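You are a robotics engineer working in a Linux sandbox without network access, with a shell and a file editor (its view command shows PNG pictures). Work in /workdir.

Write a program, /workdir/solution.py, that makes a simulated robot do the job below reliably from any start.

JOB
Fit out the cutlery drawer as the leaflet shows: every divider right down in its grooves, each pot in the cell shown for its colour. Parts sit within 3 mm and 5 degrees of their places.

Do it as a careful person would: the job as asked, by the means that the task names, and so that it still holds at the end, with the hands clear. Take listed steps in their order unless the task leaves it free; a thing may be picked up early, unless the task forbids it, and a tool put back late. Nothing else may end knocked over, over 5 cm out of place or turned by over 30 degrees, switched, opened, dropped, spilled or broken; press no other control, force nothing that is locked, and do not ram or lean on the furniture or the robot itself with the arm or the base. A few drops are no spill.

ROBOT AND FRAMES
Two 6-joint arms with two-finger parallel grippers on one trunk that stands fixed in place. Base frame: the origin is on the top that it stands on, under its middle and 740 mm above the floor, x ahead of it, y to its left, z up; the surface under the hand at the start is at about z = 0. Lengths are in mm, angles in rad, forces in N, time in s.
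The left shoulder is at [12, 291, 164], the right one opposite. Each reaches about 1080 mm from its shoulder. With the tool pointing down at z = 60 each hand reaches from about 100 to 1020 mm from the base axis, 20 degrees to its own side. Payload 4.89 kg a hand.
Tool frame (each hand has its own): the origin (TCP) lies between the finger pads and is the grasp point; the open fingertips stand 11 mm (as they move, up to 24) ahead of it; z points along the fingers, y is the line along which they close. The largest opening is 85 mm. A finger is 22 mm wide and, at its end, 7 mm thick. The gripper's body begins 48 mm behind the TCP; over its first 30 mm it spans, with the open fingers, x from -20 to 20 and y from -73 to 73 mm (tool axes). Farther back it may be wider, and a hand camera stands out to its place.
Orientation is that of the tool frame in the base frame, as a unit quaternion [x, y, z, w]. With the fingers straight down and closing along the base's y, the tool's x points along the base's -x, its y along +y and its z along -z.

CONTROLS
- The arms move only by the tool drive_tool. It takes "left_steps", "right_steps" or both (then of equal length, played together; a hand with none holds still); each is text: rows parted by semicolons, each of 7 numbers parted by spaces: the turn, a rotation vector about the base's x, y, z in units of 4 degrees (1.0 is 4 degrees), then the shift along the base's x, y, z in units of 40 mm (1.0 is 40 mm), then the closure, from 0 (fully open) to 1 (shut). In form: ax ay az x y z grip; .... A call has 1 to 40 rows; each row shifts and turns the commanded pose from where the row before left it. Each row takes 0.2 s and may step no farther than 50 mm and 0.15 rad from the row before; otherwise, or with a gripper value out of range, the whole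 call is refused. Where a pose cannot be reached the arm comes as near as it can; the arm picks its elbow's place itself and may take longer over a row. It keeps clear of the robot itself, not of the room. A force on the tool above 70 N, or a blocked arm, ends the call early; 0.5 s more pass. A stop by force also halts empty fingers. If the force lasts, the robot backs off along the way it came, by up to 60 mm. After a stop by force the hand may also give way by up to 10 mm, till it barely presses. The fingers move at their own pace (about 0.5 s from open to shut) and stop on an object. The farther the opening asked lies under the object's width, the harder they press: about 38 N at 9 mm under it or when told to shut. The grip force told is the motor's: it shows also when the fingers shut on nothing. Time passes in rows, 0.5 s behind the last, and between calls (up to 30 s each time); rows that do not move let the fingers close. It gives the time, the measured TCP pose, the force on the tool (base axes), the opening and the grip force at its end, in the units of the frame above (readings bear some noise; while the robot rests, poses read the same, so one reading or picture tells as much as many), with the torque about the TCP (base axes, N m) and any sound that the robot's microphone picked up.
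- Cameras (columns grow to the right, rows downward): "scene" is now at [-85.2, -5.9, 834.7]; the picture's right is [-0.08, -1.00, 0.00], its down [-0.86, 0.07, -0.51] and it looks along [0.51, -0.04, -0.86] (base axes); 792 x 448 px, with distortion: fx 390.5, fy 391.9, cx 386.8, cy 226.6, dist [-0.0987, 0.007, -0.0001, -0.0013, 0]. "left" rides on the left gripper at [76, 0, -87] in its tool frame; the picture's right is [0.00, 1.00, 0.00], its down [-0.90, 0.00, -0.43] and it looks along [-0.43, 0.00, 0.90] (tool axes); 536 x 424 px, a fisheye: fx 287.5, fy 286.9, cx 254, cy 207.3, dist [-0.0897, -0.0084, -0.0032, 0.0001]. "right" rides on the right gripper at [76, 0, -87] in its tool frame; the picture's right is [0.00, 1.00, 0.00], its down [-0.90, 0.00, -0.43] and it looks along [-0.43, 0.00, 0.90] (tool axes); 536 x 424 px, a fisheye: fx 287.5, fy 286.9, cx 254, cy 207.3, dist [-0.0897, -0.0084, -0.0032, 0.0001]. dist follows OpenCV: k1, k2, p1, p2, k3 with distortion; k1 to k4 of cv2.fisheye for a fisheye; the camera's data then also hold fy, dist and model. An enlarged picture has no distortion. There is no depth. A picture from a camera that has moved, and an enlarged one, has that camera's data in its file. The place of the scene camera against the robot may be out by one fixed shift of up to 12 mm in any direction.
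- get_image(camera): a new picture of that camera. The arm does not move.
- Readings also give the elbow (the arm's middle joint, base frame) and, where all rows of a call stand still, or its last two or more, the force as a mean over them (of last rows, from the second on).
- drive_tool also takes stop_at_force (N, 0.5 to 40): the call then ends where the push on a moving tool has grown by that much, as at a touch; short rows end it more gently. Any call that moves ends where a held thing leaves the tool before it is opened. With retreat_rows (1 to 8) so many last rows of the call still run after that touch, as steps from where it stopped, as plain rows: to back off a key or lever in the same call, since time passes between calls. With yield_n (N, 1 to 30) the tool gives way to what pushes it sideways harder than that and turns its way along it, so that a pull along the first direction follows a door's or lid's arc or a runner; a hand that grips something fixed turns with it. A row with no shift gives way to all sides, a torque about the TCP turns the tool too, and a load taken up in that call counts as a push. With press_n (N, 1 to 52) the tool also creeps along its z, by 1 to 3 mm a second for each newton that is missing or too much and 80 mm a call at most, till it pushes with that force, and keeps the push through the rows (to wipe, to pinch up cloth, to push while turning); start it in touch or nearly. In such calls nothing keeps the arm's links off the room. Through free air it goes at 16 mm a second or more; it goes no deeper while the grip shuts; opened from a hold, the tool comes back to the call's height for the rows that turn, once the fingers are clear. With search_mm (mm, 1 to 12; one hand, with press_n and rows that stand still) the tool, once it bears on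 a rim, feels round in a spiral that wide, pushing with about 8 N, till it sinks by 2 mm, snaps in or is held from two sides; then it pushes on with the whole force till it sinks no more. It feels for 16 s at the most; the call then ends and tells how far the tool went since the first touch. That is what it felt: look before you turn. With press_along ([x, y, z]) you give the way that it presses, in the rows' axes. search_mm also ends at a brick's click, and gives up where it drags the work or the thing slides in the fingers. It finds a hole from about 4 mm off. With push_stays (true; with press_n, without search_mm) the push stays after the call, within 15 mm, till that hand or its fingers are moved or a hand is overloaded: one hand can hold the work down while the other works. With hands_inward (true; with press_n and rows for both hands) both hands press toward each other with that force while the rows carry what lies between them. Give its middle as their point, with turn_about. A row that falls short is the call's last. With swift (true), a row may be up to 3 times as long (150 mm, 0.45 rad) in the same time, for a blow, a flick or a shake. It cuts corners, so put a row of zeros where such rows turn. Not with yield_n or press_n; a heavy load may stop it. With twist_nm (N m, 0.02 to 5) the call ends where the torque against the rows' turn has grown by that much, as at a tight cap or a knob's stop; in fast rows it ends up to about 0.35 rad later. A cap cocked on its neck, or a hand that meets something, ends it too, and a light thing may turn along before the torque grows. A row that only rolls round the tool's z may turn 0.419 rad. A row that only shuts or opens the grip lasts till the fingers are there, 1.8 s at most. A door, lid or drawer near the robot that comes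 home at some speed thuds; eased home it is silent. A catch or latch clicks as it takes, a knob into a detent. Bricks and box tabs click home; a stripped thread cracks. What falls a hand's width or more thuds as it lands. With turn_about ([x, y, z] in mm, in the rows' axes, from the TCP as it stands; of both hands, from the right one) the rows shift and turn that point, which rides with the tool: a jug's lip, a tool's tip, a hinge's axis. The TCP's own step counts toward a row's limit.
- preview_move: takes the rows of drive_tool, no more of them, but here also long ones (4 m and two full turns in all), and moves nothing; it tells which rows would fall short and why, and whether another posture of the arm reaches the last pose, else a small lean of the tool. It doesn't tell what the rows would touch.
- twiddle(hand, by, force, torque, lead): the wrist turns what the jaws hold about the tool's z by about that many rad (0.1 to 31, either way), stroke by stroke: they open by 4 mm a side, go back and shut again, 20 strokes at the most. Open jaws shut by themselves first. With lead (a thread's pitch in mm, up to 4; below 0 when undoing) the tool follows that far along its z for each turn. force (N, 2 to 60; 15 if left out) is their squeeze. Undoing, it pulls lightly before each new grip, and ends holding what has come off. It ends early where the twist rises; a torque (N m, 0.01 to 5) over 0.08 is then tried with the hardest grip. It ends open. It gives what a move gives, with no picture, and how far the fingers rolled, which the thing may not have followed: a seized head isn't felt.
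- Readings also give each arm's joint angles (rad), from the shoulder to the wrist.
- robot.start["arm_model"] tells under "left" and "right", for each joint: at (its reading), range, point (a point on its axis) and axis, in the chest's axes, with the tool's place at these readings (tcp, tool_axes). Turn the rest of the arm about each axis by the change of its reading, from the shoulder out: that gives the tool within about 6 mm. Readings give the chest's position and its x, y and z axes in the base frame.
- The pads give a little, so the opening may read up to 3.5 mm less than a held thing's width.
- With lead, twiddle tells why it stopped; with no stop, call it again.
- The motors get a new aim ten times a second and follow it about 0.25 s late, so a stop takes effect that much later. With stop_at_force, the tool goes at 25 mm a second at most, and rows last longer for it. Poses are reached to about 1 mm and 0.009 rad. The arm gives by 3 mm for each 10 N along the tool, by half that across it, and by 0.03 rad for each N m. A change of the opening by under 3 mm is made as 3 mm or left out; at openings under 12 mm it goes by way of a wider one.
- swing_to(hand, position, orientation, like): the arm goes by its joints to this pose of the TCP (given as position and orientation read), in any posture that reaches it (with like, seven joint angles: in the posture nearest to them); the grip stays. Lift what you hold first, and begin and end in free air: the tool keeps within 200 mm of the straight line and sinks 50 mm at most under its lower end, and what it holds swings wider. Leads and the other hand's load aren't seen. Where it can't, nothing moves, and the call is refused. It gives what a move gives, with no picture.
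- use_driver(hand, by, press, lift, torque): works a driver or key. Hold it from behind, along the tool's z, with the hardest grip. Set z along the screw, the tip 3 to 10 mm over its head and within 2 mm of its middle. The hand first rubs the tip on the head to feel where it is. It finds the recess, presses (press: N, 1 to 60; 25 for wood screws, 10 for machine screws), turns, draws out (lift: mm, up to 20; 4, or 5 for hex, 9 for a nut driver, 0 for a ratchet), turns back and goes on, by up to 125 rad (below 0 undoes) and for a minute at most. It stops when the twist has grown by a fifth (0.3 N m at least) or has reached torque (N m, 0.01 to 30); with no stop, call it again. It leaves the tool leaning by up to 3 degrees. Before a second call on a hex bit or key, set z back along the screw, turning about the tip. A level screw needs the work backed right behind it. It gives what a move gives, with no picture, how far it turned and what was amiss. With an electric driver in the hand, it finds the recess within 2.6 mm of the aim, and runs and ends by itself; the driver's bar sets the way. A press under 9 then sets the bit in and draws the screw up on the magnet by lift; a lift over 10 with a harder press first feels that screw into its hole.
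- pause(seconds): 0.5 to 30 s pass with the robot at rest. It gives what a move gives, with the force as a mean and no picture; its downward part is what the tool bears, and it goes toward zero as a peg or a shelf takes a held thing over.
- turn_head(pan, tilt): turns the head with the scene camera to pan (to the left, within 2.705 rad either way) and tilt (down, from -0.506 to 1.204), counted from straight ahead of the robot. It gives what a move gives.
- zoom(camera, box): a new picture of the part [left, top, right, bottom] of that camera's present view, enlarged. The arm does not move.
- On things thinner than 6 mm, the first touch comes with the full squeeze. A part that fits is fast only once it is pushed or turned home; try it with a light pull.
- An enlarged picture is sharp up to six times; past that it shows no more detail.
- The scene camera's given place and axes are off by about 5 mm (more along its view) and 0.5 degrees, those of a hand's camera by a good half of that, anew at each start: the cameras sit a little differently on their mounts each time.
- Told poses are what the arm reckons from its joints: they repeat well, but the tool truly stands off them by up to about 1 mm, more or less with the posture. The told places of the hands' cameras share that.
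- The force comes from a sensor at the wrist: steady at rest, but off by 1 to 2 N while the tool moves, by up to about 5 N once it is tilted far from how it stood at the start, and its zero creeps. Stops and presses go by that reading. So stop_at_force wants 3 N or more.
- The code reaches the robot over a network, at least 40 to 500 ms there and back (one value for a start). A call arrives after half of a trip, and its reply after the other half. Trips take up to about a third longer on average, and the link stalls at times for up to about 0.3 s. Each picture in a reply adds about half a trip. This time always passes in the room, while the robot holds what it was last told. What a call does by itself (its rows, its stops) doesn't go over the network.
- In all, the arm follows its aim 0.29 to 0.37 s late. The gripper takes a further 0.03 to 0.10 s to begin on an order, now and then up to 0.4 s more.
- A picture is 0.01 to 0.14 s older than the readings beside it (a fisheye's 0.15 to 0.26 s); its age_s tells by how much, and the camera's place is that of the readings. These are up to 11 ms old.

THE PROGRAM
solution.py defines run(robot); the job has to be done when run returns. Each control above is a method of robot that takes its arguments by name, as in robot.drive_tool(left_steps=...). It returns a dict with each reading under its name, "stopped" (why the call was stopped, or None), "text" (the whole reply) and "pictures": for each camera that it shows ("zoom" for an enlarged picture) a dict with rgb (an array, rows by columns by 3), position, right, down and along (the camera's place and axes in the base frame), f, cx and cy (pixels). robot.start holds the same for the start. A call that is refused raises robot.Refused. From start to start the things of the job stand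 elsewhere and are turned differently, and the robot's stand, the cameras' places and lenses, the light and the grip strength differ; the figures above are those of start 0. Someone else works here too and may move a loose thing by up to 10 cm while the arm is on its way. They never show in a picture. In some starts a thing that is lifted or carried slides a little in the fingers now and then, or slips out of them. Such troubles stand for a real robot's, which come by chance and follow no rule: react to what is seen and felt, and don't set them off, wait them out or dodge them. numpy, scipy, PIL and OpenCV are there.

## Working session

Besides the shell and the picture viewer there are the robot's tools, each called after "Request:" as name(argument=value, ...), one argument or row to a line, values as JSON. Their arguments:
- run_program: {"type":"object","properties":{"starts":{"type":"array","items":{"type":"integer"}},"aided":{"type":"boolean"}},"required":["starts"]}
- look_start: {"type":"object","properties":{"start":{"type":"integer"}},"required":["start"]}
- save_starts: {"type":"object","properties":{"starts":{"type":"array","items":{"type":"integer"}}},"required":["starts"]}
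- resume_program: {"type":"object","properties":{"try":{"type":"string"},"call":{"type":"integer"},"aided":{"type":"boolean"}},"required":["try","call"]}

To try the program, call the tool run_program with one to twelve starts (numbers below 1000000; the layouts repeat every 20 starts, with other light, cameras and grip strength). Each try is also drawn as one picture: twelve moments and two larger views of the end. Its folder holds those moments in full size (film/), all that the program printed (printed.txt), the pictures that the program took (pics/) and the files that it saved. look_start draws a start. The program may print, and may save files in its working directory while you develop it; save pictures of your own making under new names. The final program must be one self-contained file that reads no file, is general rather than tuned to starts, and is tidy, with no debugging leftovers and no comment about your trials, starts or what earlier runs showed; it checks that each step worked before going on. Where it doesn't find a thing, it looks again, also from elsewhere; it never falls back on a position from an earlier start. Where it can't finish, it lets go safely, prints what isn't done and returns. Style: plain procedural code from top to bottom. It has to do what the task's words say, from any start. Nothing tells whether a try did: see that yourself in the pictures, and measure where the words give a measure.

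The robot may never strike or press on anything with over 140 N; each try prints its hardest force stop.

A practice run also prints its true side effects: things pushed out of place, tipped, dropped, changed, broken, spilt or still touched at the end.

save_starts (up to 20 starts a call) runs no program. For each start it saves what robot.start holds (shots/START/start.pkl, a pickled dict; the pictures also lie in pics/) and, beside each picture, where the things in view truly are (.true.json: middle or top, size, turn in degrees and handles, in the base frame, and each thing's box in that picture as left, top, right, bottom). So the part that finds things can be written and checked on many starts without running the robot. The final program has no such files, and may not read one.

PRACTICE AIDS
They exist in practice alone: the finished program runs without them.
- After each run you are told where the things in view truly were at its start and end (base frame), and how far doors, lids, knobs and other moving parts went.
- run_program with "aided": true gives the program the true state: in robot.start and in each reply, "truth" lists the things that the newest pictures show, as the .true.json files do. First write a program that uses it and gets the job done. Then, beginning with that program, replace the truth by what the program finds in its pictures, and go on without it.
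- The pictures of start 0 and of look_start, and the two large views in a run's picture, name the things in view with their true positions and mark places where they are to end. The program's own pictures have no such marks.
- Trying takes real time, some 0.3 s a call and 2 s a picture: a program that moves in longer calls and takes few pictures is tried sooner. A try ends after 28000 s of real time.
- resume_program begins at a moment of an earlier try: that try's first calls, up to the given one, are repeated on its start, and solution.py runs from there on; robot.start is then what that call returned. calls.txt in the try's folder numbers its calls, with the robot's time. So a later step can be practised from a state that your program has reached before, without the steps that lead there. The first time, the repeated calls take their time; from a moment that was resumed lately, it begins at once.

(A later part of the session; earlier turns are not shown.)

```bash
cd /workdir && cat build.sh && wc -l src/* wrap.py && cat src/a_geometry.py src/b_motion.py
```

```text
#!/bin/bash
cd /workdir; cat src/[a-y]_*.py wrap.py $1 > solution.py; python -c "import ast;ast.parse(open('solution.py').read())"; wc -l solution.py
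  167 src/a_geometry.py
  111 src/b_motion.py
  261 src/c_vision.py
  125 src/d_find.py
  101 src/e_parts.py
  242 src/f_job.py
   55 wrap.py
 1062 total
"""Fit out a cutlery drawer as its leaflet shows.

Everything is located by fitting edge models to camera pictures. Lengths are in mm, angles in
degrees, and a pose is a 4x4 matrix in the base frame. A "thing" is a dict with a kind and a pose.
"""
from itertools import product
from types import SimpleNamespace

import cv2
import numpy as np
from numpy.linalg import inv, norm
from scipy.spatial.transform import Rotation

# The kit. The drawer's frame lies in the middle of its floor, x to the back and y to the left.
# A part's frame lies in its middle, x along its length and z up.
BOARD_TOP = 12
FLOOR_TOP = 20
WALL_HEIGHT = 56
LANE_WIDTH = 77.5
LANES = LANE_WIDTH * np.array([1.5, 0.5, -0.5, -1.5])
SHORT_X, CROSS_X, POT_X = -40, 58, 91.5
SIZES = {
    "lengthwise divider": (247, 10, 50),
    "cross divider": (307, 10, 50),
    "short divider": (71, 10, 50),
    "green pot": (65, 54, 54),
    "white pot": (65, 54, 54),
}

SIDES = {"left": 1, "right": -1}
TRAVEL_HEIGHT = 165

state = SimpleNamespace()


class Mishap(Exception):
    """A step went wrong, but another attempt may put it right."""


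class Unfinished(Exception):
    """The job cannot be carried on."""


# ---------------------------------------------------------------- geometry

def frame(position=(0, 0, 0), turn=(0, 0, 0)):
    """Pose from a position and a rotation vector."""
    pose = np.eye(4)
    pose[:3, :3] = Rotation.from_rotvec(turn, degrees=True).as_matrix()
    pose[:3, 3] = position
    return pose


def turn_of(pose):
    return Rotation.from_matrix(pose[:3, :3]).as_rotvec(degrees=True)


def twist_of(pose):
    return np.r_[pose[:3, 3], turn_of(pose)]


def apply(pose, points):
    return np.asarray(points, float) @ pose[:3, :3].T + pose[:3, 3]


def raised(pose, height):
    return frame((0, 0, height)) @ pose


def upright_tool(position, yaw):
    return frame(position, (0, 0, yaw)) @ frame(turn=(0, 180, 0))


def as_boxes(limits):
    """Rows of (x0, x1, y0, y1, z0, z1) as an array of low and high corners."""
    return np.sort(np.array(limits, float).reshape(-1, 3, 2), axis=2).transpose(0, 2, 1)


def runs(flags):
    """First and one-past-last index of each run of true values."""
    steps = np.diff(np.r_[0, flags.astype(int), 0])
    return zip(np.flatnonzero(steps > 0), np.flatnonzero(steps < 0))


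def carve(solids, cuts):
    """Boxes with boxes cut out of them: gives the solid boxes that remain, and their edges."""
    every = as_boxes([*solids, *cuts])
    ticks = [np.unique(every[:, :, axis]) for axis in range(3)]
    cells = np.stack(np.meshgrid(*[(t[1:] + t[:-1]) / 2 for t in ticks], indexing="ij"), -1)
    full = np.zeros(cells.shape[:3], bool)
    for index, (low, high) in enumerate(every):
        full[((cells > low) & (cells < high)).all(-1)] = index < len(solids)
    boxes = [(*ticks[0][[i, i + 1]], *ticks[1][list(run)], *ticks[2][[k, k + 1]])
             for i, k in np.argwhere(full.any(1)) for run in runs(full[i, :, k])]
    edges = []
    for axis in range(3):
        order = np.roll([0, 1, 2], -axis)
        grid = np.pad(full, 1).transpose(order)[1:-1]
        sharp = grid[:, 1:, 1:] ^ grid[:, :-1, 1:] ^ grid[:, 1:, :-1] ^ grid[:, :-1, :-1]
        edges += [[np.roll([ticks[axis][end], ticks[order[1]][j], ticks[order[2]][k]], axis) for end in run]
                  for j, k in np.argwhere(sharp.any(0)) for run in runs(sharp[:, j, k])]
    return boxes, edges


def pot_shape():
    """A pot is rounded, so its edges show as rings and posts a little off its box."""
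    boxes, _ = carve([(-30.8, 30.8, -25.3, 25.3, -26.4, 26.4)], [(-29.7, 29.7, -24.2, 24.2, -24.2, 30)])
    edges = [[(a * 31.3, b * 25.8, -20), (a * 31.3, b * 25.8, 20)] for a, b in product((-1, 1), repeat=2)]
    for (inset, z), side in product(((-0.3, 26.4), (2.9, 26.4), (1.7, -26.4), (2.8, -24.2)), (-1, 1)):
        x, y = 32.5 - inset, 27 - inset
        edges += [[(-27, side * y, z), (27, side * y, z)], [(side * x, -21.5, z), (side * x, 21.5, z)]]
    return boxes, edges


def build_models():
    """For each kind of thing its solid boxes, its edges cut into short pieces, and where its colour shows."""
    ribs = LANE_WIDTH * np.array([-1, 0, 1])
    shapes = {
        "drawer": carve([(-132, 132, -162, 162, -8, WALL_HEIGHT), (-150, -132, -175, 175, -8, 72)],
                        [(-120, 120, -150, 150, 0, 60),
                         (SHORT_X - 5.4, SHORT_X + 5.4, -152.65, 152.65, 0, 60),
                         (CROSS_X - 5.4, CROSS_X + 5.4, -154.5, 154.5, 0, 60),
                         *[(-124.5, 124.5, y - 5.4, y + 5.4, 0, 60) for y in ribs]]),
        "lengthwise divider": carve([(-123.5, 123.5, -5, 5, -25, 25)],
                                    [(CROSS_X - 6, CROSS_X + 6, -6, 6, 0, 30),
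                                     (SHORT_X - 5.4, SHORT_X + 5.4, 2.35, 6, -30, 30),
                                     (SHORT_X - 5.4, SHORT_X + 5.4, -2.35, -6, -30, 30)]),
        "cross divider": carve([(-153.5, 153.5, -5, 5, -25, 25)], [(x - 6, x + 6, -6, 6, -30, 0) for x in ribs]),
        "short divider": carve([(-35.5, 35.5, -5, 5, -25, 25)], []),
        "green pot": pot_shape(),
        "white pot": pot_shape(),
    }
    models = {}
    for kind, (boxes, edges) in shapes.items():
        middles, halves, weights = [], [], []
        for first, last in np.array(edges, float):
            count = max(1, int(norm(last - first) / 6))
            middles += [first + (index + 0.5) / count * (last - first) for index in range(count)]
            halves += [0.35 / count * (last - first)] * count
            weights += [min(1, 2 / np.sqrt(count))] * count
        core = np.array(list(product(np.linspace(-0.4, 0.4, 5), (-0.3, 0.3), (-0.3, 0.3))))
        models[kind] = {"boxes": as_boxes(boxes), "middles": np.array(middles), "halves": np.array(halves),
                        "weights": np.array(weights), "core": core * SIZES.get(kind, (150, 300, 0)),
                        "colour": "brown" if "divider" in kind else "green" if "green" in kind else "white"}
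    return models


MODELS = build_models()
HALF_TURNS = [np.diag(signs) for signs in ((1., 1, 1, 1), (-1., -1, 1, 1), (1., -1, -1, 1), (-1., 1, -1, 1))]
SYMMETRIES = {kind: HALF_TURNS[:{"lengthwise divider": 1, "short divider": 4}.get(kind, 2)] for kind in SIZES}


def fingertip(opening):
    """How far the fingertips stand ahead of the TCP."""
    return np.sqrt(57 ** 2 - (opening / 2 - 6.5) ** 2) - 33


def gripper_boxes(opening):
    """The gripper in the tool frame; the camera's housing comes last."""
    tip, pad = fingertip(opening), opening / 2
    fingers = [(-11, 11, pad, pad + 7, tip - 38, tip),
               (-9, 9, pad + 7, pad + 13, tip - 45, tip - 6),
               (-19, 19, pad + 1, pad + 31, tip - 58, tip - 39),
               (-20, 20, 0.6 * pad, 62 + 0.25 * pad, -95, tip - 55)]
    mirrored = [(x0, x1, -y0, -y1, z0, z1) for x0, x1, y0, y1, z0, z1 in fingers]
    return as_boxes([*fingers, *mirrored, (-20, 20, -30, 30, -95, -48), (-40, 40, -45, 45, -300, -80),
                     (-58, -38, -14, 14, -125, -80), (40, 100, -15, 15, -115, -75)])


# ---------------------------------------------------------------- moving

def tool_pose(hand):
    pose = frame(state.reading[hand + "_position"])
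    pose[:3, :3] = Rotation.from_quat(state.reading[hand + "_orientation"]).as_matrix()
    return pose


def opening_of(hand):
    return state.reading[hand + "_width"]


def heading(hand, pose):
    """The tool's yaw at which the wrist stands in the middle of its range."""
    x, y, _ = apply(pose, (0, 0, -200)) - (60, 420 * SIDES[hand], 0)
    return np.degrees(np.arctan2(y, x) + SIDES[hand] * np.arcsin(min(1, 127 / np.hypot(x, y))))


def split(hand, pose):
    """A tool pose as position, lean and yaw, the yaw counted within the wrist's range."""
    lean = np.cross((0, 0, -1), pose[:3, 2])
    lean *= np.degrees(np.arctan2(norm(lean), -pose[2, 2])) / (norm(lean) + 1e-12)
    yaw, middle = turn_of(frame(turn=-lean) @ pose @ frame(turn=(0, 180, 0)))[2], heading(hand, pose)
    return np.r_[pose[:3, 3], lean[:2], middle + (yaw - middle + 180) % 360 - 180]


def way_between(hand, first, last, pace, turn_pace):
    """Evenly spaced tool poses from one pose to another."""
    first, last = split(hand, first), split(hand, last)
    count = int(max(norm((last - first)[:3]) / pace, norm((last - first)[3:]) / turn_pace)) + 1
    return [frame(step[:3], (*step[3:5], 0)) @ upright_tool((0, 0, 0), step[5])
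            for step in np.linspace(first, last, count + 1)[1:]]


def rows_through(hand, poses):
    rows = [(*turn_of(pose @ inv(last)) / 4, *(pose - last)[:3, 3] / 40, state.closure[hand])
            for last, pose in zip([tool_pose(hand), *poses], poses)]
    return {hand + "_steps": "; ".join(" ".join(f"{value:.5f}" for value in row) for row in rows)}


def reachable(hand, *poses):
    """Whether the hand can go through these poses one after the other."""
    way = [tool_pose(hand)]
    for pose in poses:
        way += way_between(hand, way[-1], pose, 200, 60)
    return (all(abs(split(hand, pose)[5] - heading(hand, pose)) < 165 for pose in poses)
            and "fall short" not in state.robot.preview_move(**rows_through(hand, way[1:]))["text"])


def drive(hand, poses, **options):
    """Go through poses, one to a row; tell whether nothing stopped that."""
    state.reading = state.robot.drive_tool(**rows_through(hand, poses), **options)
    stopped = state.reading["stopped"] or ""
    if hand in state.held and ("left the tool" in stopped or opening_of(hand) < state.held[hand]["width"] - 5):
        state.lost = state.held.pop(hand)["kind"], tool_pose(hand)[:3, 3]
        raise Mishap("a part slipped out of the fingers")
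    return not stopped


def move(hand, goal, pace=28, **options):
    """Go straight to a pose; tell whether nothing stopped that."""
    way = way_between(hand, tool_pose(hand), goal, pace, 6.5) + [goal]
    return all(drive(hand, way[first:first + 40], **options) for first in range(0, len(way), 40))


def feel_to(hand, goal, force=6):
    """Go slowly toward a pose, up to a touch; tell whether the way was free."""
    return move(hand, goal, 5, stop_at_force=force)


def at_height(pose, height):
    return raised(pose, height - pose[2, 3])


def travel(hand, goal, height=TRAVEL_HEIGHT):
    """Go to a pose in free air, by a way that keeps above everything on the top."""
    here = tool_pose(hand)
    way = [at_height(here, height)] * int(here[2, 3] < height - 5) + [at_height(goal, max(height, goal[2, 3]))]
    for pose in way + [goal] * int(goal[2, 3] < height):
        if not move(hand, pose):
            raise Mishap("the arm met something on its way")


def settle(hand, goal, half_length):
    """Bring the hand to a pose more exactly than one move does, by hops that free the joints' play."""
    for _ in range(6):
        error = inv(goal) @ tool_pose(hand)
        sway = abs(np.radians(turn_of(error)[2])) * half_length
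        if abs(error[1, 3]) + sway < 0.3 and abs(error[0, 3]) < 0.5:
            break
        drive(hand, [raised(goal, 12) @ frame(turn=(0, 0, 3.5 * (sway > 0.15))), goal, goal])


def set_opening(hand, opening):
    state.closure[hand] = float(np.clip(1 - opening / 85, 0, 1))
    drive(hand, [tool_pose(hand)] * 2)


def park(hand):
    """Take a hand out to its side, clear of the work and of the scene camera's view."""
    rest = upright_tool((560, 650 * SIDES[hand], 370), 0)
    if norm((tool_pose(hand) - rest)[:3, 3]) > 20:
        travel(hand, rest, 340)


def use(hand):
    for other in SIDES:
        if other != hand:
            park(other)
```

```bash
cd /workdir && cat src/c_vision.py src/d_find.py
```

```text
# ---------------------------------------------------------------- pictures

def make_view(camera, picture):
    """A picture with its camera's pose and the grippers that may hide things in it."""
    told = np.eye(4)
    told[:3] = np.column_stack([picture[key] for key in ("right", "down", "along", "position")])
    hands = [(tool_pose(hand), gripper_boxes(opening_of(hand))[:-1 if hand == camera else None])
             for hand in SIDES]
    image = cv2.GaussianBlur(picture["rgb"].astype(np.float32), (0, 0), 0.7)
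    return dict(picture, image=image, mount=state.mounts[camera], told=told, pose=np.eye(4), hands=hands)


def look(camera):
    view = make_view(camera, state.robot.get_image(camera=camera)["pictures"][camera])
    if camera == "scene":
        state.scene = view
    return view


def look_from(hand, pose):
    """A view of a hand's camera from a tool pose, or from as near to it as the arm reaches."""
    for _ in range(8 * (abs(twist_of(inv(pose) @ tool_pose(hand))).max() > 5)):
        if reachable(hand, pose):
            travel(hand, pose)
            break
        pose = frame(0.12 * ((480, 200 * SIDES[hand], 260) - pose[:3, 3])) @ pose
    return look(hand)


def zoom_on(points, margin=12):
    """An enlarged view of the scene camera that shows these points."""
    pixels, size = project(state.scene, points), np.array(state.scene["image"].shape[1::-1])
    low = (pixels.min(0) - margin).clip(0, size - 30)
    box = np.r_[low, (pixels.max(0) + margin).clip(low + 30, size)]
    return make_view("scene", state.robot.zoom(camera="scene", box=box.tolist())["pictures"]["zoom"])


def eye_of(view):
    """The camera's pose: as told, corrected for its mount and for this one view."""
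    return view["told"] @ view["mount"]["pose"] @ view["pose"]


def project(view, points):
    local = apply(inv(eye_of(view)), points)
    depth = np.maximum(local[..., 2], 1e-3)
    x, y = local[..., 0] / depth, local[..., 1] / depth
    r2 = x * x + y * y + 1e-12
    if view.get("model") == "fisheye":
        angle = np.arctan(np.sqrt(r2))
        scale = angle * np.polyval([*view["dist"][::-1], 1], angle * angle) / np.sqrt(r2)
        x, y = x * scale, y * scale
    elif "dist" in view:
        k1, k2, p1, p2, k3 = view["dist"]
        scale = np.polyval([k3, k2, k1, 1], np.minimum(r2, 3))
        x, y = (x * scale + 2 * p1 * x * y + p2 * (r2 + 2 * x * x),
                y * scale + 2 * p2 * x * y + p1 * (r2 + 2 * y * y))
    return np.stack([view["cx"] + view["f"] * x, view["cy"] + view.get("fy", view["f"]) * y], -1)


def in_picture(view, pixels, margin=5):
    inside = ((pixels > margin) & (pixels < np.array(view["image"].shape[1::-1]) - margin)).all(-1)
    if view.get("model") == "fisheye":
        inside &= norm(pixels - (view["cx"], view["cy"]), axis=-1) < 0.9 * view["f"]
    return inside


def sample(view, pixels):
    """Colours at a two-dimensional array of pixel positions."""
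    return cv2.remap(view["image"], pixels.astype(np.float32), None, cv2.INTER_LINEAR,
                     borderMode=cv2.BORDER_REPLICATE)


def in_sight(view, points, things):
    """Which points lie in the picture with no thing and no gripper in front of them."""
    seen = in_picture(view, project(view, points))
    eye = eye_of(view)[:3, 3]
    for pose, boxes in view["hands"] + [(t["pose"], MODELS[t["kind"]]["boxes"]) for t in things]:
        start = apply(inv(pose), points[seen])
        ray = apply(inv(pose), eye) - start
        length = norm(ray, axis=1, keepdims=True)
        cuts = (boxes[None] - start[:, None, None]) * (length / (ray + 1e-9))[:, None, None]
        enters, leaves = cuts.min(2).max(2).clip(0), np.minimum(cuts.max(2).min(2), length)
        seen[seen] = (leaves - enters).clip(0).sum(1) < 0.3
    return seen


# ---------------------------------------------------------------- fitting edge models

def find_edges(view, thing, others, reach):
    """Look across each visible edge piece of a thing for the real edge, up to reach mm away.

    Gives the pieces' places, how their picture moves with them (px per mm), the real edges'
    offsets (px), how distinct these are (0 to 1) and how much each piece counts.
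    """
    model = MODELS[thing["kind"]]
    points = apply(thing["pose"], model["middles"])
    halves = model["halves"] @ thing["pose"][:3, :3].T
    along = project(view, points + halves) - project(view, points - halves)
    seen = in_sight(view, points, [thing, *others]) & (norm(along, axis=1) > 1.2)
    points, along = points[seen], along[seen]
    if not len(points):
        return points, points, *np.zeros((3, 0))
    across = along[:, ::-1] * (-1, 1) / norm(along, axis=1, keepdims=True)
    pixels = project(view, points)
    slope = ((project(view, points[:, None] + 0.1 * np.eye(3)) - pixels[:, None]) * across[:, None]).sum(2) / 0.1
    reach_px = np.clip(reach * norm(slope, axis=1, keepdims=True), 1.5, 24)
    offsets = np.arange(-np.ceil(reach_px.max()) - 2, np.ceil(reach_px.max()) + 2.1, 0.5)
    lines = pixels[:, None] + offsets[:, None] * across[:, None]
    profile = np.mean([sample(view, lines + s * along[:, None]) for s in np.linspace(-0.5, 0.5, 5)], axis=0)
    step = norm(profile[:, 4:] - profile[:, :-4], axis=2) + 1e-6
    before, here, after, offsets = step[:, :-2], step[:, 1:-1], step[:, 2:], offsets[3:-3]
    peaks = (here >= after) & (here > before) & (abs(offsets) <= reach_px)
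    merit = peaks * np.sqrt(here) * np.exp(-(offsets / reach_px) ** 2)
    best = np.arange(len(points)), merit.argmax(1)
    fraction = (after - before) / np.maximum(4 * here - 2 * before - 2 * after, 1e-6)
    contrast = here / (norm(profile[:, 3:-3], axis=2) + 40)
    distinct = np.clip((contrast[best] - 0.015) / 0.06, 0, 1) * peaks[best]
    return points, slope, offsets[best[1]] + 0.5 * fraction[best].clip(-1, 1), distinct, model["weights"][seen]


def refine(views, things, free, reaches, others=()):
    """Fit the things' edges to the views by moving the free items.

    Each free item (a thing, a view or a camera mount) comes with its expected pose and with how
    far it may be off that, in three shifts and three turns. Others only hide what lies behind them.
    """
    stiffness = 1 / np.concatenate([spread for _, _, spread in free]) ** 2
    total = np.concatenate([twist_of(inv(expected) @ item["pose"]) for item, expected, _ in free])
    for reach in reaches:
        rows, offsets, weights, widths = [], [], [], []
        for view, thing in product(views, things):
            rest = [other for other in (*things, *others) if other is not thing]
            points, slope, offset, distinct, _ = find_edges(view, thing, rest, reach)
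            row = np.zeros((len(points), len(free), 6))
            for index, (item, _, _) in enumerate(free):
                if item is thing or item is view or item is view["mount"]:
                    pose, sign = (thing["pose"], 1) if item is thing else (eye_of(view), -1)
                    lever = np.radians(np.cross(points - pose[:3, 3], slope))
                    row[:, index] = sign * np.hstack([slope @ pose[:3, :3], lever @ pose[:3, :3]])
            rows.append(row.reshape(-1, len(total)))
            offsets.append(offset)
            weights.append(distinct)
            widths.append(np.maximum(0.4, 0.25 * reach * norm(slope, axis=1)))
        rows, offsets, weights, widths = map(np.concatenate, (rows, offsets, weights, widths))
        change = np.zeros(len(total))
        for loosened in (3, 2, 1.4, 1, 1):
            trust = weights / (1 + ((offsets - rows @ change) / (loosened * widths)) ** 2) / (0.6 + widths ** 2)
            change = np.linalg.solve(rows.T * trust @ rows + np.diag(stiffness),
                                     rows.T @ (trust * offsets) - stiffness * total)
        total += change
        for (item, expected, _), twist in zip(free, total.reshape(-1, 6)):
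            item["pose"] = expected @ frame(twist[:3], twist[3:])


def support(views, thing, others=()):
    """The share of a thing's visible edges that the views confirm."""
    confirmed, visible = 0, 4
    for view in views:
        _, slope, offset, distinct, weights = find_edges(view, thing, others, 1.2)
        confirmed += weights @ (distinct * np.exp(-offset ** 2 / (1 + (0.7 * norm(slope, axis=1)) ** 2)))
        visible += weights.sum()
    return confirmed / visible


# ---------------------------------------------------------------- searching

def edge_field(image, blur):
    """Complex map of edges: its size tells how distinct they are, half its angle their normal."""
    logs = np.log(image + 25)
    doubled = ((cv2.Sobel(logs, -1, 1, 0) + 1j * cv2.Sobel(logs, -1, 0, 1)) ** 2).sum(2)
    field = doubled / (abs(doubled) + 0.15)
    return cv2.GaussianBlur(field.real, (0, 0), blur) + 1j * cv2.GaussianBlur(field.imag, (0, 0), blur)


def variations(pose, *steps):
    """The pose shifted and turned by every combination of steps along and about its own axes."""
    return [pose @ frame(step[:3], step[3:]) for step in product(*steps)]


def best_fit(views, kind, guesses, spread, reach, others=(), tries=3):
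    """Fit a thing from the guesses that match best, and give the fit with the most support."""
    guesses, model = np.array(guesses), MODELS[kind]
    middle = {"kind": kind, "pose": guesses[len(guesses) // 2]}
    match = np.zeros(len(guesses))
    for view in views:
        seen = in_sight(view, apply(middle["pose"], model["middles"]), [middle, *others])
        ends = [project(view, (model["middles"] + side * model["halves"])[seen]
                        @ guesses[:, :3, :3].transpose(0, 2, 1) + guesses[:, None, :3, 3]) for side in (-1, 1)]
        pixels = np.round((ends[0] + ends[1]) / 2).clip(0, np.array(view["image"].shape[1::-1]) - 1).astype(int)
        along = (ends[1] - ends[0]) @ (1, 1j)
        blur = 0.5 * reach * view["f"] / norm(eye_of(view)[:3, 3] - middle["pose"][:3, 3])
        field = edge_field(view["image"], blur)[pixels[..., 1], pixels[..., 0]]
        match -= (field * np.exp(-2j * np.angle(along))).real @ model["weights"][seen]
    marks = model["middles"][::9] @ guesses[:, :3, :3].transpose(0, 2, 1) + guesses[:, None, :3, 3]
    fits = []
    while len(fits) < tries and match.max() > -np.inf:
        index = match.argmax()
        match[norm(marks - marks[index], axis=2).max(1) < 1.7 * reach] = -np.inf
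        thing = {"kind": kind, "pose": guesses[index]}
        refine(views, [thing], [(thing, thing["pose"], spread)], np.geomspace(1.5 * reach, 1.2, 4), others)
        fits.append(dict(thing, support=support(views, thing, others)))
    return max(fits, key=lambda thing: thing["support"])


def colour_likeness(colours, name):
    """From 0 to 1: how well white-balanced colours match a material."""
    red, green, blue = np.moveaxis(colours + 6, -1, 0)
    warm, verdant = (red - blue) / (red + blue), (2 * green - red - blue) / (2 * green + red + blue)
    margin = {
        "green": (verdant - 0.09) / 0.06,
        "white": np.minimum(0.085 - abs(warm), 0.06 - abs(verdant)) / 0.05,
        "brown": np.minimum(np.interp(warm, (0.03, 0.15, 0.45), (-0.5, 0.25, 0.5)), (0.06 - verdant) / 0.05),
    }[name]
    return np.clip(0.5 + margin, 0.02, 1)


def sweep(views, kind, rest, radius, cell):
    """Shift a thing level from a resting pose, and turn it, to where its edges and colour show.

    Gives the scores and poses of the peaks, the best first.
    """
    model = MODELS[kind]
    pieces, ways = (model[key][::2] @ rest[:3, :3].T for key in ("middles", "halves"))
    core = model["core"] @ rest[:3, :3].T
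    points = np.vstack([pieces, core])
    heights, levels = np.unique(np.round(points[:, 2] / 1.25) * 1.25, return_inverse=True)
    reach, margin = int(radius / cell), int(norm(points[:, :2], axis=1).max() / cell) + 1
    axis = np.arange(-reach - margin, reach + margin + 1) * cell
    volume = np.stack(np.meshgrid(heights, axis, axis, indexing="ij")[::-1], -1) + rest[:3, 3]
    level, upright, likeness = (np.zeros(volume.shape[:3], t) for t in (np.complex64, np.float32, np.float32))
    for view in views:
        pixels = project(view, volume)
        shown = in_picture(view, pixels)
        columns, rows = np.moveaxis(np.round(pixels * shown[..., None]).astype(int), -1, 0)
        blur = 0.6 * cell * view["f"] / norm(eye_of(view)[:3, 3] - rest[:3, 3])
        field = edge_field(view["image"], blur)[rows, columns] * shown
        up, left, ahead = np.gradient(pixels @ (1, 1j))
        normal = np.sqrt(field).conj()
        level += abs(field) * np.exp(2j * np.arctan2((normal * left).real, (normal * ahead).real))
        upright -= (field * np.exp(-2j * np.angle(up))).real
        colours = colour_likeness(view["image"] / view["mount"]["white"], model["colour"])
        likeness += np.where(shown, colours[rows, columns], 0.5) / len(views)
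    best, best_yaw = np.zeros((2, 2 * reach + 1, 2 * reach + 1))
    for yaw in np.linspace(0, 180, 4 * (margin // 2), endpoint=False):
        turn = np.exp(1j * np.radians(yaw))
        corners = np.round(points[:, :2] @ (1, 1j) * turn / cell) + margin * (1 + 1j)
        windows = [np.s_[k, int(c.imag):int(c.imag) + len(best), int(c.real):int(c.real) + len(best)]
                   for k, c in zip(levels, corners)]
        phases = np.exp(-2j * np.angle(ways[:, :2] @ (1, 1j) * turn)).astype(np.complex64)
        score = sum(weight * (upright[window] if abs(way[2]) > 0.1 else -(level[window] * phase).real)
                    for window, way, phase, weight in zip(windows, ways, phases, model["weights"][::2].astype(np.float32)))
        score *= (sum(likeness[window] for window in windows[len(pieces):]) / len(core)) ** 2
        best_yaw[score > best] = yaw
        best = np.maximum(best, score)
    peaks = np.argwhere((best == cv2.dilate(best, np.ones((5, 5)))) & (best > 0))
    found = [(best[row, column] / len(views) / model["weights"][::2].sum(),
              frame(rest[:3, 3] + cell * np.array([column - reach, row - reach, 0]), (0, 0, best_yaw[row, column]))
              @ frame(turn=turn_of(rest))) for row, column in peaks]
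    return sorted(found, key=lambda entry: -entry[0])


# ---------------------------------------------------------------- the drawer, the cameras and the leaflet

def fixtures():
    """The drawer and the parts that sit in it."""
    return [state.drawer] + [{"kind": kind, "pose": state.drawer["pose"] @ place} for kind, place in state.placed]


def level_pose(pose):
    return frame((*pose[:2, 3], FLOOR_TOP), (0, 0, turn_of(pose)[2]))


def scene_views():
    """Views of the scene camera: first as it stands, then with the head turned other ways."""
    yield look("scene")
    for pan, tilt in ((0, 0.9), (0.25, 1), (-0.25, 1)):
        state.reading = state.robot.turn_head(pan=pan, tilt=tilt)
        yield look("scene")


def find_drawer():
    """Find the drawer roughly with the scene camera."""
    for scene in scene_views():
        for _, pose in sweep([scene], "drawer", frame((380, 0, FLOOR_TOP), (0, 0, -90)), 240, 4)[:2]:
            view, shifts = zoom_on(apply(pose, MODELS["drawer"]["middles"])), range(-24, 25, 4)
            guesses = variations(pose, shifts, shifts, [0], [0], [0], (-2, 0, 2))
            fit = best_fit([view], "drawer", guesses, (10, 10, 10, 0.5, 0.5, 3), 4)
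            if fit["support"] > 0.6:
                state.drawer = {"kind": "drawer", "pose": level_pose(fit["pose"])}
                return
    raise Unfinished("the drawer was not found")


def align_view(view, doubt):
    """Correct one view's pose so that the drawer shows where it is known to be; give the support."""
    (drawer, *parts), eye = fixtures(), eye_of(view)
    shifts = np.linspace(-doubt, doubt, 2 * int(doubt / 3) + 1)
    guesses = variations(drawer["pose"], shifts, shifts, shifts[1::3], [0], [0], [0])
    seen = best_fit([view], "drawer", guesses, (6, 6, 6, 0.5, 0.5, 1.5), 3, parts)
    view["pose"] = view["pose"] @ inv(eye) @ drawer["pose"] @ inv(seen["pose"]) @ eye
    return seen["support"]


def floor_colour(view):
    """The colour of the empty drawer's grey floor, scaled to a mean of one."""
    points = apply(state.drawer["pose"], list(product(range(-60, 91, 10), range(-110, 111, 10), [0])))
    colour = np.percentile(sample(view, project(view, points[None]))[0], 25, axis=0)
    return colour / colour.mean()


def calibrate_hand(hand):
    """Find from views of the drawer where it stands, and how the hand's camera sits on its mount."""
    drawer, mount = state.drawer, state.mounts[hand]
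    for shift in (0, 20, -20):
        stations = ((0, 40, 240, 100), (20, 0, 180, 0), (0, -40, 220, -100))
        views = [look_from(hand, drawer["pose"] @ upright_tool((x + shift, y, z + shift), yaw))
                 for x, y, z, yaw in stations]
        views = [view for view in views if align_view(view, 27) > 0.6]
        if len(views) == len(stations):
            free = [(drawer, drawer["pose"], (15, 15, 0.3, 0.05, 0.05, 1.5)), (mount, np.eye(4), (3, 3, 5, 0.4, 0.4, 0.4))]
            free += [(view, np.eye(4), (0.4, 0.4, 0.4, 0.05, 0.05, 0.05)) for view in views]
            refine(views, [drawer], free, (1.5, 3, 2, 1.2, 1.2))
            mount["white"] = np.mean([floor_colour(view) for view in views], axis=0)
            note("calibrated", hand, twist_of(drawer["pose"]), twist_of(mount["pose"]), [round(support([view], drawer), 2) for view in views])
            if min(support([view], drawer) for view in views) > 0.6:
                return
        park(hand)
        find_drawer()
        drawer = state.drawer
    raise Unfinished(f"the {hand} camera could not make out the drawer")


def calibrate_scene():
    view = zoom_on(apply(state.drawer["pose"], MODELS["drawer"]["middles"]))
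    align_view(view, 27)
    view["mount"].update(white=floor_colour(view), pose=view["mount"]["pose"] @ view["pose"])


def find_plan(view):
    """Find the leaflet's plan of the drawer, on a sheet that leans back behind the drawer.

    Gives how well it matches, and the place on that sheet of each point of the drawn drawer.
    """
    def sheet(pixels):
        left, up = 450 - pixels[..., 0], 330 - pixels[..., 1]
        return apply(state.drawer["pose"], np.stack([210 + 0.35 * up, left, 0.94 * up], -1))

    pixels = project(view, sheet(np.stack(np.meshgrid(np.arange(900.0), np.arange(420.0)), -1)))
    wooden = colour_likeness(sample(view, pixels) / view["mount"]["white"], "brown") * in_picture(view, pixels)
    y, x = np.meshgrid(np.arange(180, -181, -3), np.arange(135, -121, -3))
    lines = (abs(y) > 150) | (x > 120) | (abs(x - CROSS_X) < 5) | (abs(abs(y % LANE_WIDTH) - LANE_WIDTH / 2) > 33.7)
    drawing = cv2.GaussianBlur((lines & (abs(y) < 163) & (x < 133)).astype(np.float32), (0, 0), 1)
    grain = 0.2 * (np.indices((500, 1000)).sum(0) % 2).astype(np.float32)  # keeps blank areas from matching
    matches = []
    for turn, wide, high in product(range(-12, 13, 2), np.geomspace(0.75, 1.15, 12), (0.9, 1, 1.1)):
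        warp = np.diag([wide, wide * high]) @ cv2.getRotationMatrix2D((450, 210), turn, 1)
        upright = cv2.warpAffine(wooden.astype(np.float32), warp, grain.shape[::-1]) + grain
        _, score, _, corner = cv2.minMaxLoc(cv2.matchTemplate(upright, drawing, cv2.TM_CCOEFF_NORMED))
        matches.append((score, corner, warp))
    score, corner, warp = max(matches, key=lambda match: match[0])
    drawn = np.stack([corner[0] + (180 - y) / 3, corner[1] + (135 - x) / 3, np.ones(x.shape)], -1)
    return score, x, y, sheet(drawn @ cv2.invertAffineTransform(warp).T)


def read_leaflet():
    """The leaflet's steps in their order: for each, the kinds of its parts and their places in the drawer."""
    around = apply(state.drawer["pose"], list(product((200, 330), (-420, 420), (0, 270))))
    for _ in scene_views():
        score, x, y, points = find_plan(zoom_on(around))
        view = zoom_on(points.reshape(-1, 3), 25)
        colours = sample(view, project(view, points)) / view["mount"]["white"]
        green, white, brown = (colour_likeness(colours, name) for name in ("green", "white", "brown"))
        pots, shorts = [], []
        for lane in LANES:
            middle = abs(y - lane) < 18
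            pots.append((green - white)[middle & (abs(x - POT_X) < 12)].mean())
            shorts.append(np.where(middle & (abs(x - SHORT_X) < 20), brown, 0).sum(1).max() / middle[0].sum())
        note("plan", score, np.round(pots, 2), np.round(shorts, 2))
        if score > 0.5 and min(map(abs, pots)) > 0.3 and min(abs(share - 0.45) for share in shorts) > 0.15:
            return [[("lengthwise divider", frame((0, y, 25))) for y in (-LANE_WIDTH, 0, LANE_WIDTH)],
                    [("cross divider", frame((CROSS_X, 0, 25), (0, 0, 90)))],
                    [("short divider", frame((SHORT_X, y, 25), (0, 0, 90))) for y, share in zip(LANES, shorts) if share > 0.45],
                    [("green pot" if tint > 0 else "white pot", frame((POT_X, y, 27), (0, 0, 90))) for y, tint in zip(LANES, pots)]]
    raise Unfinished("the leaflet's plan could not be read")
```

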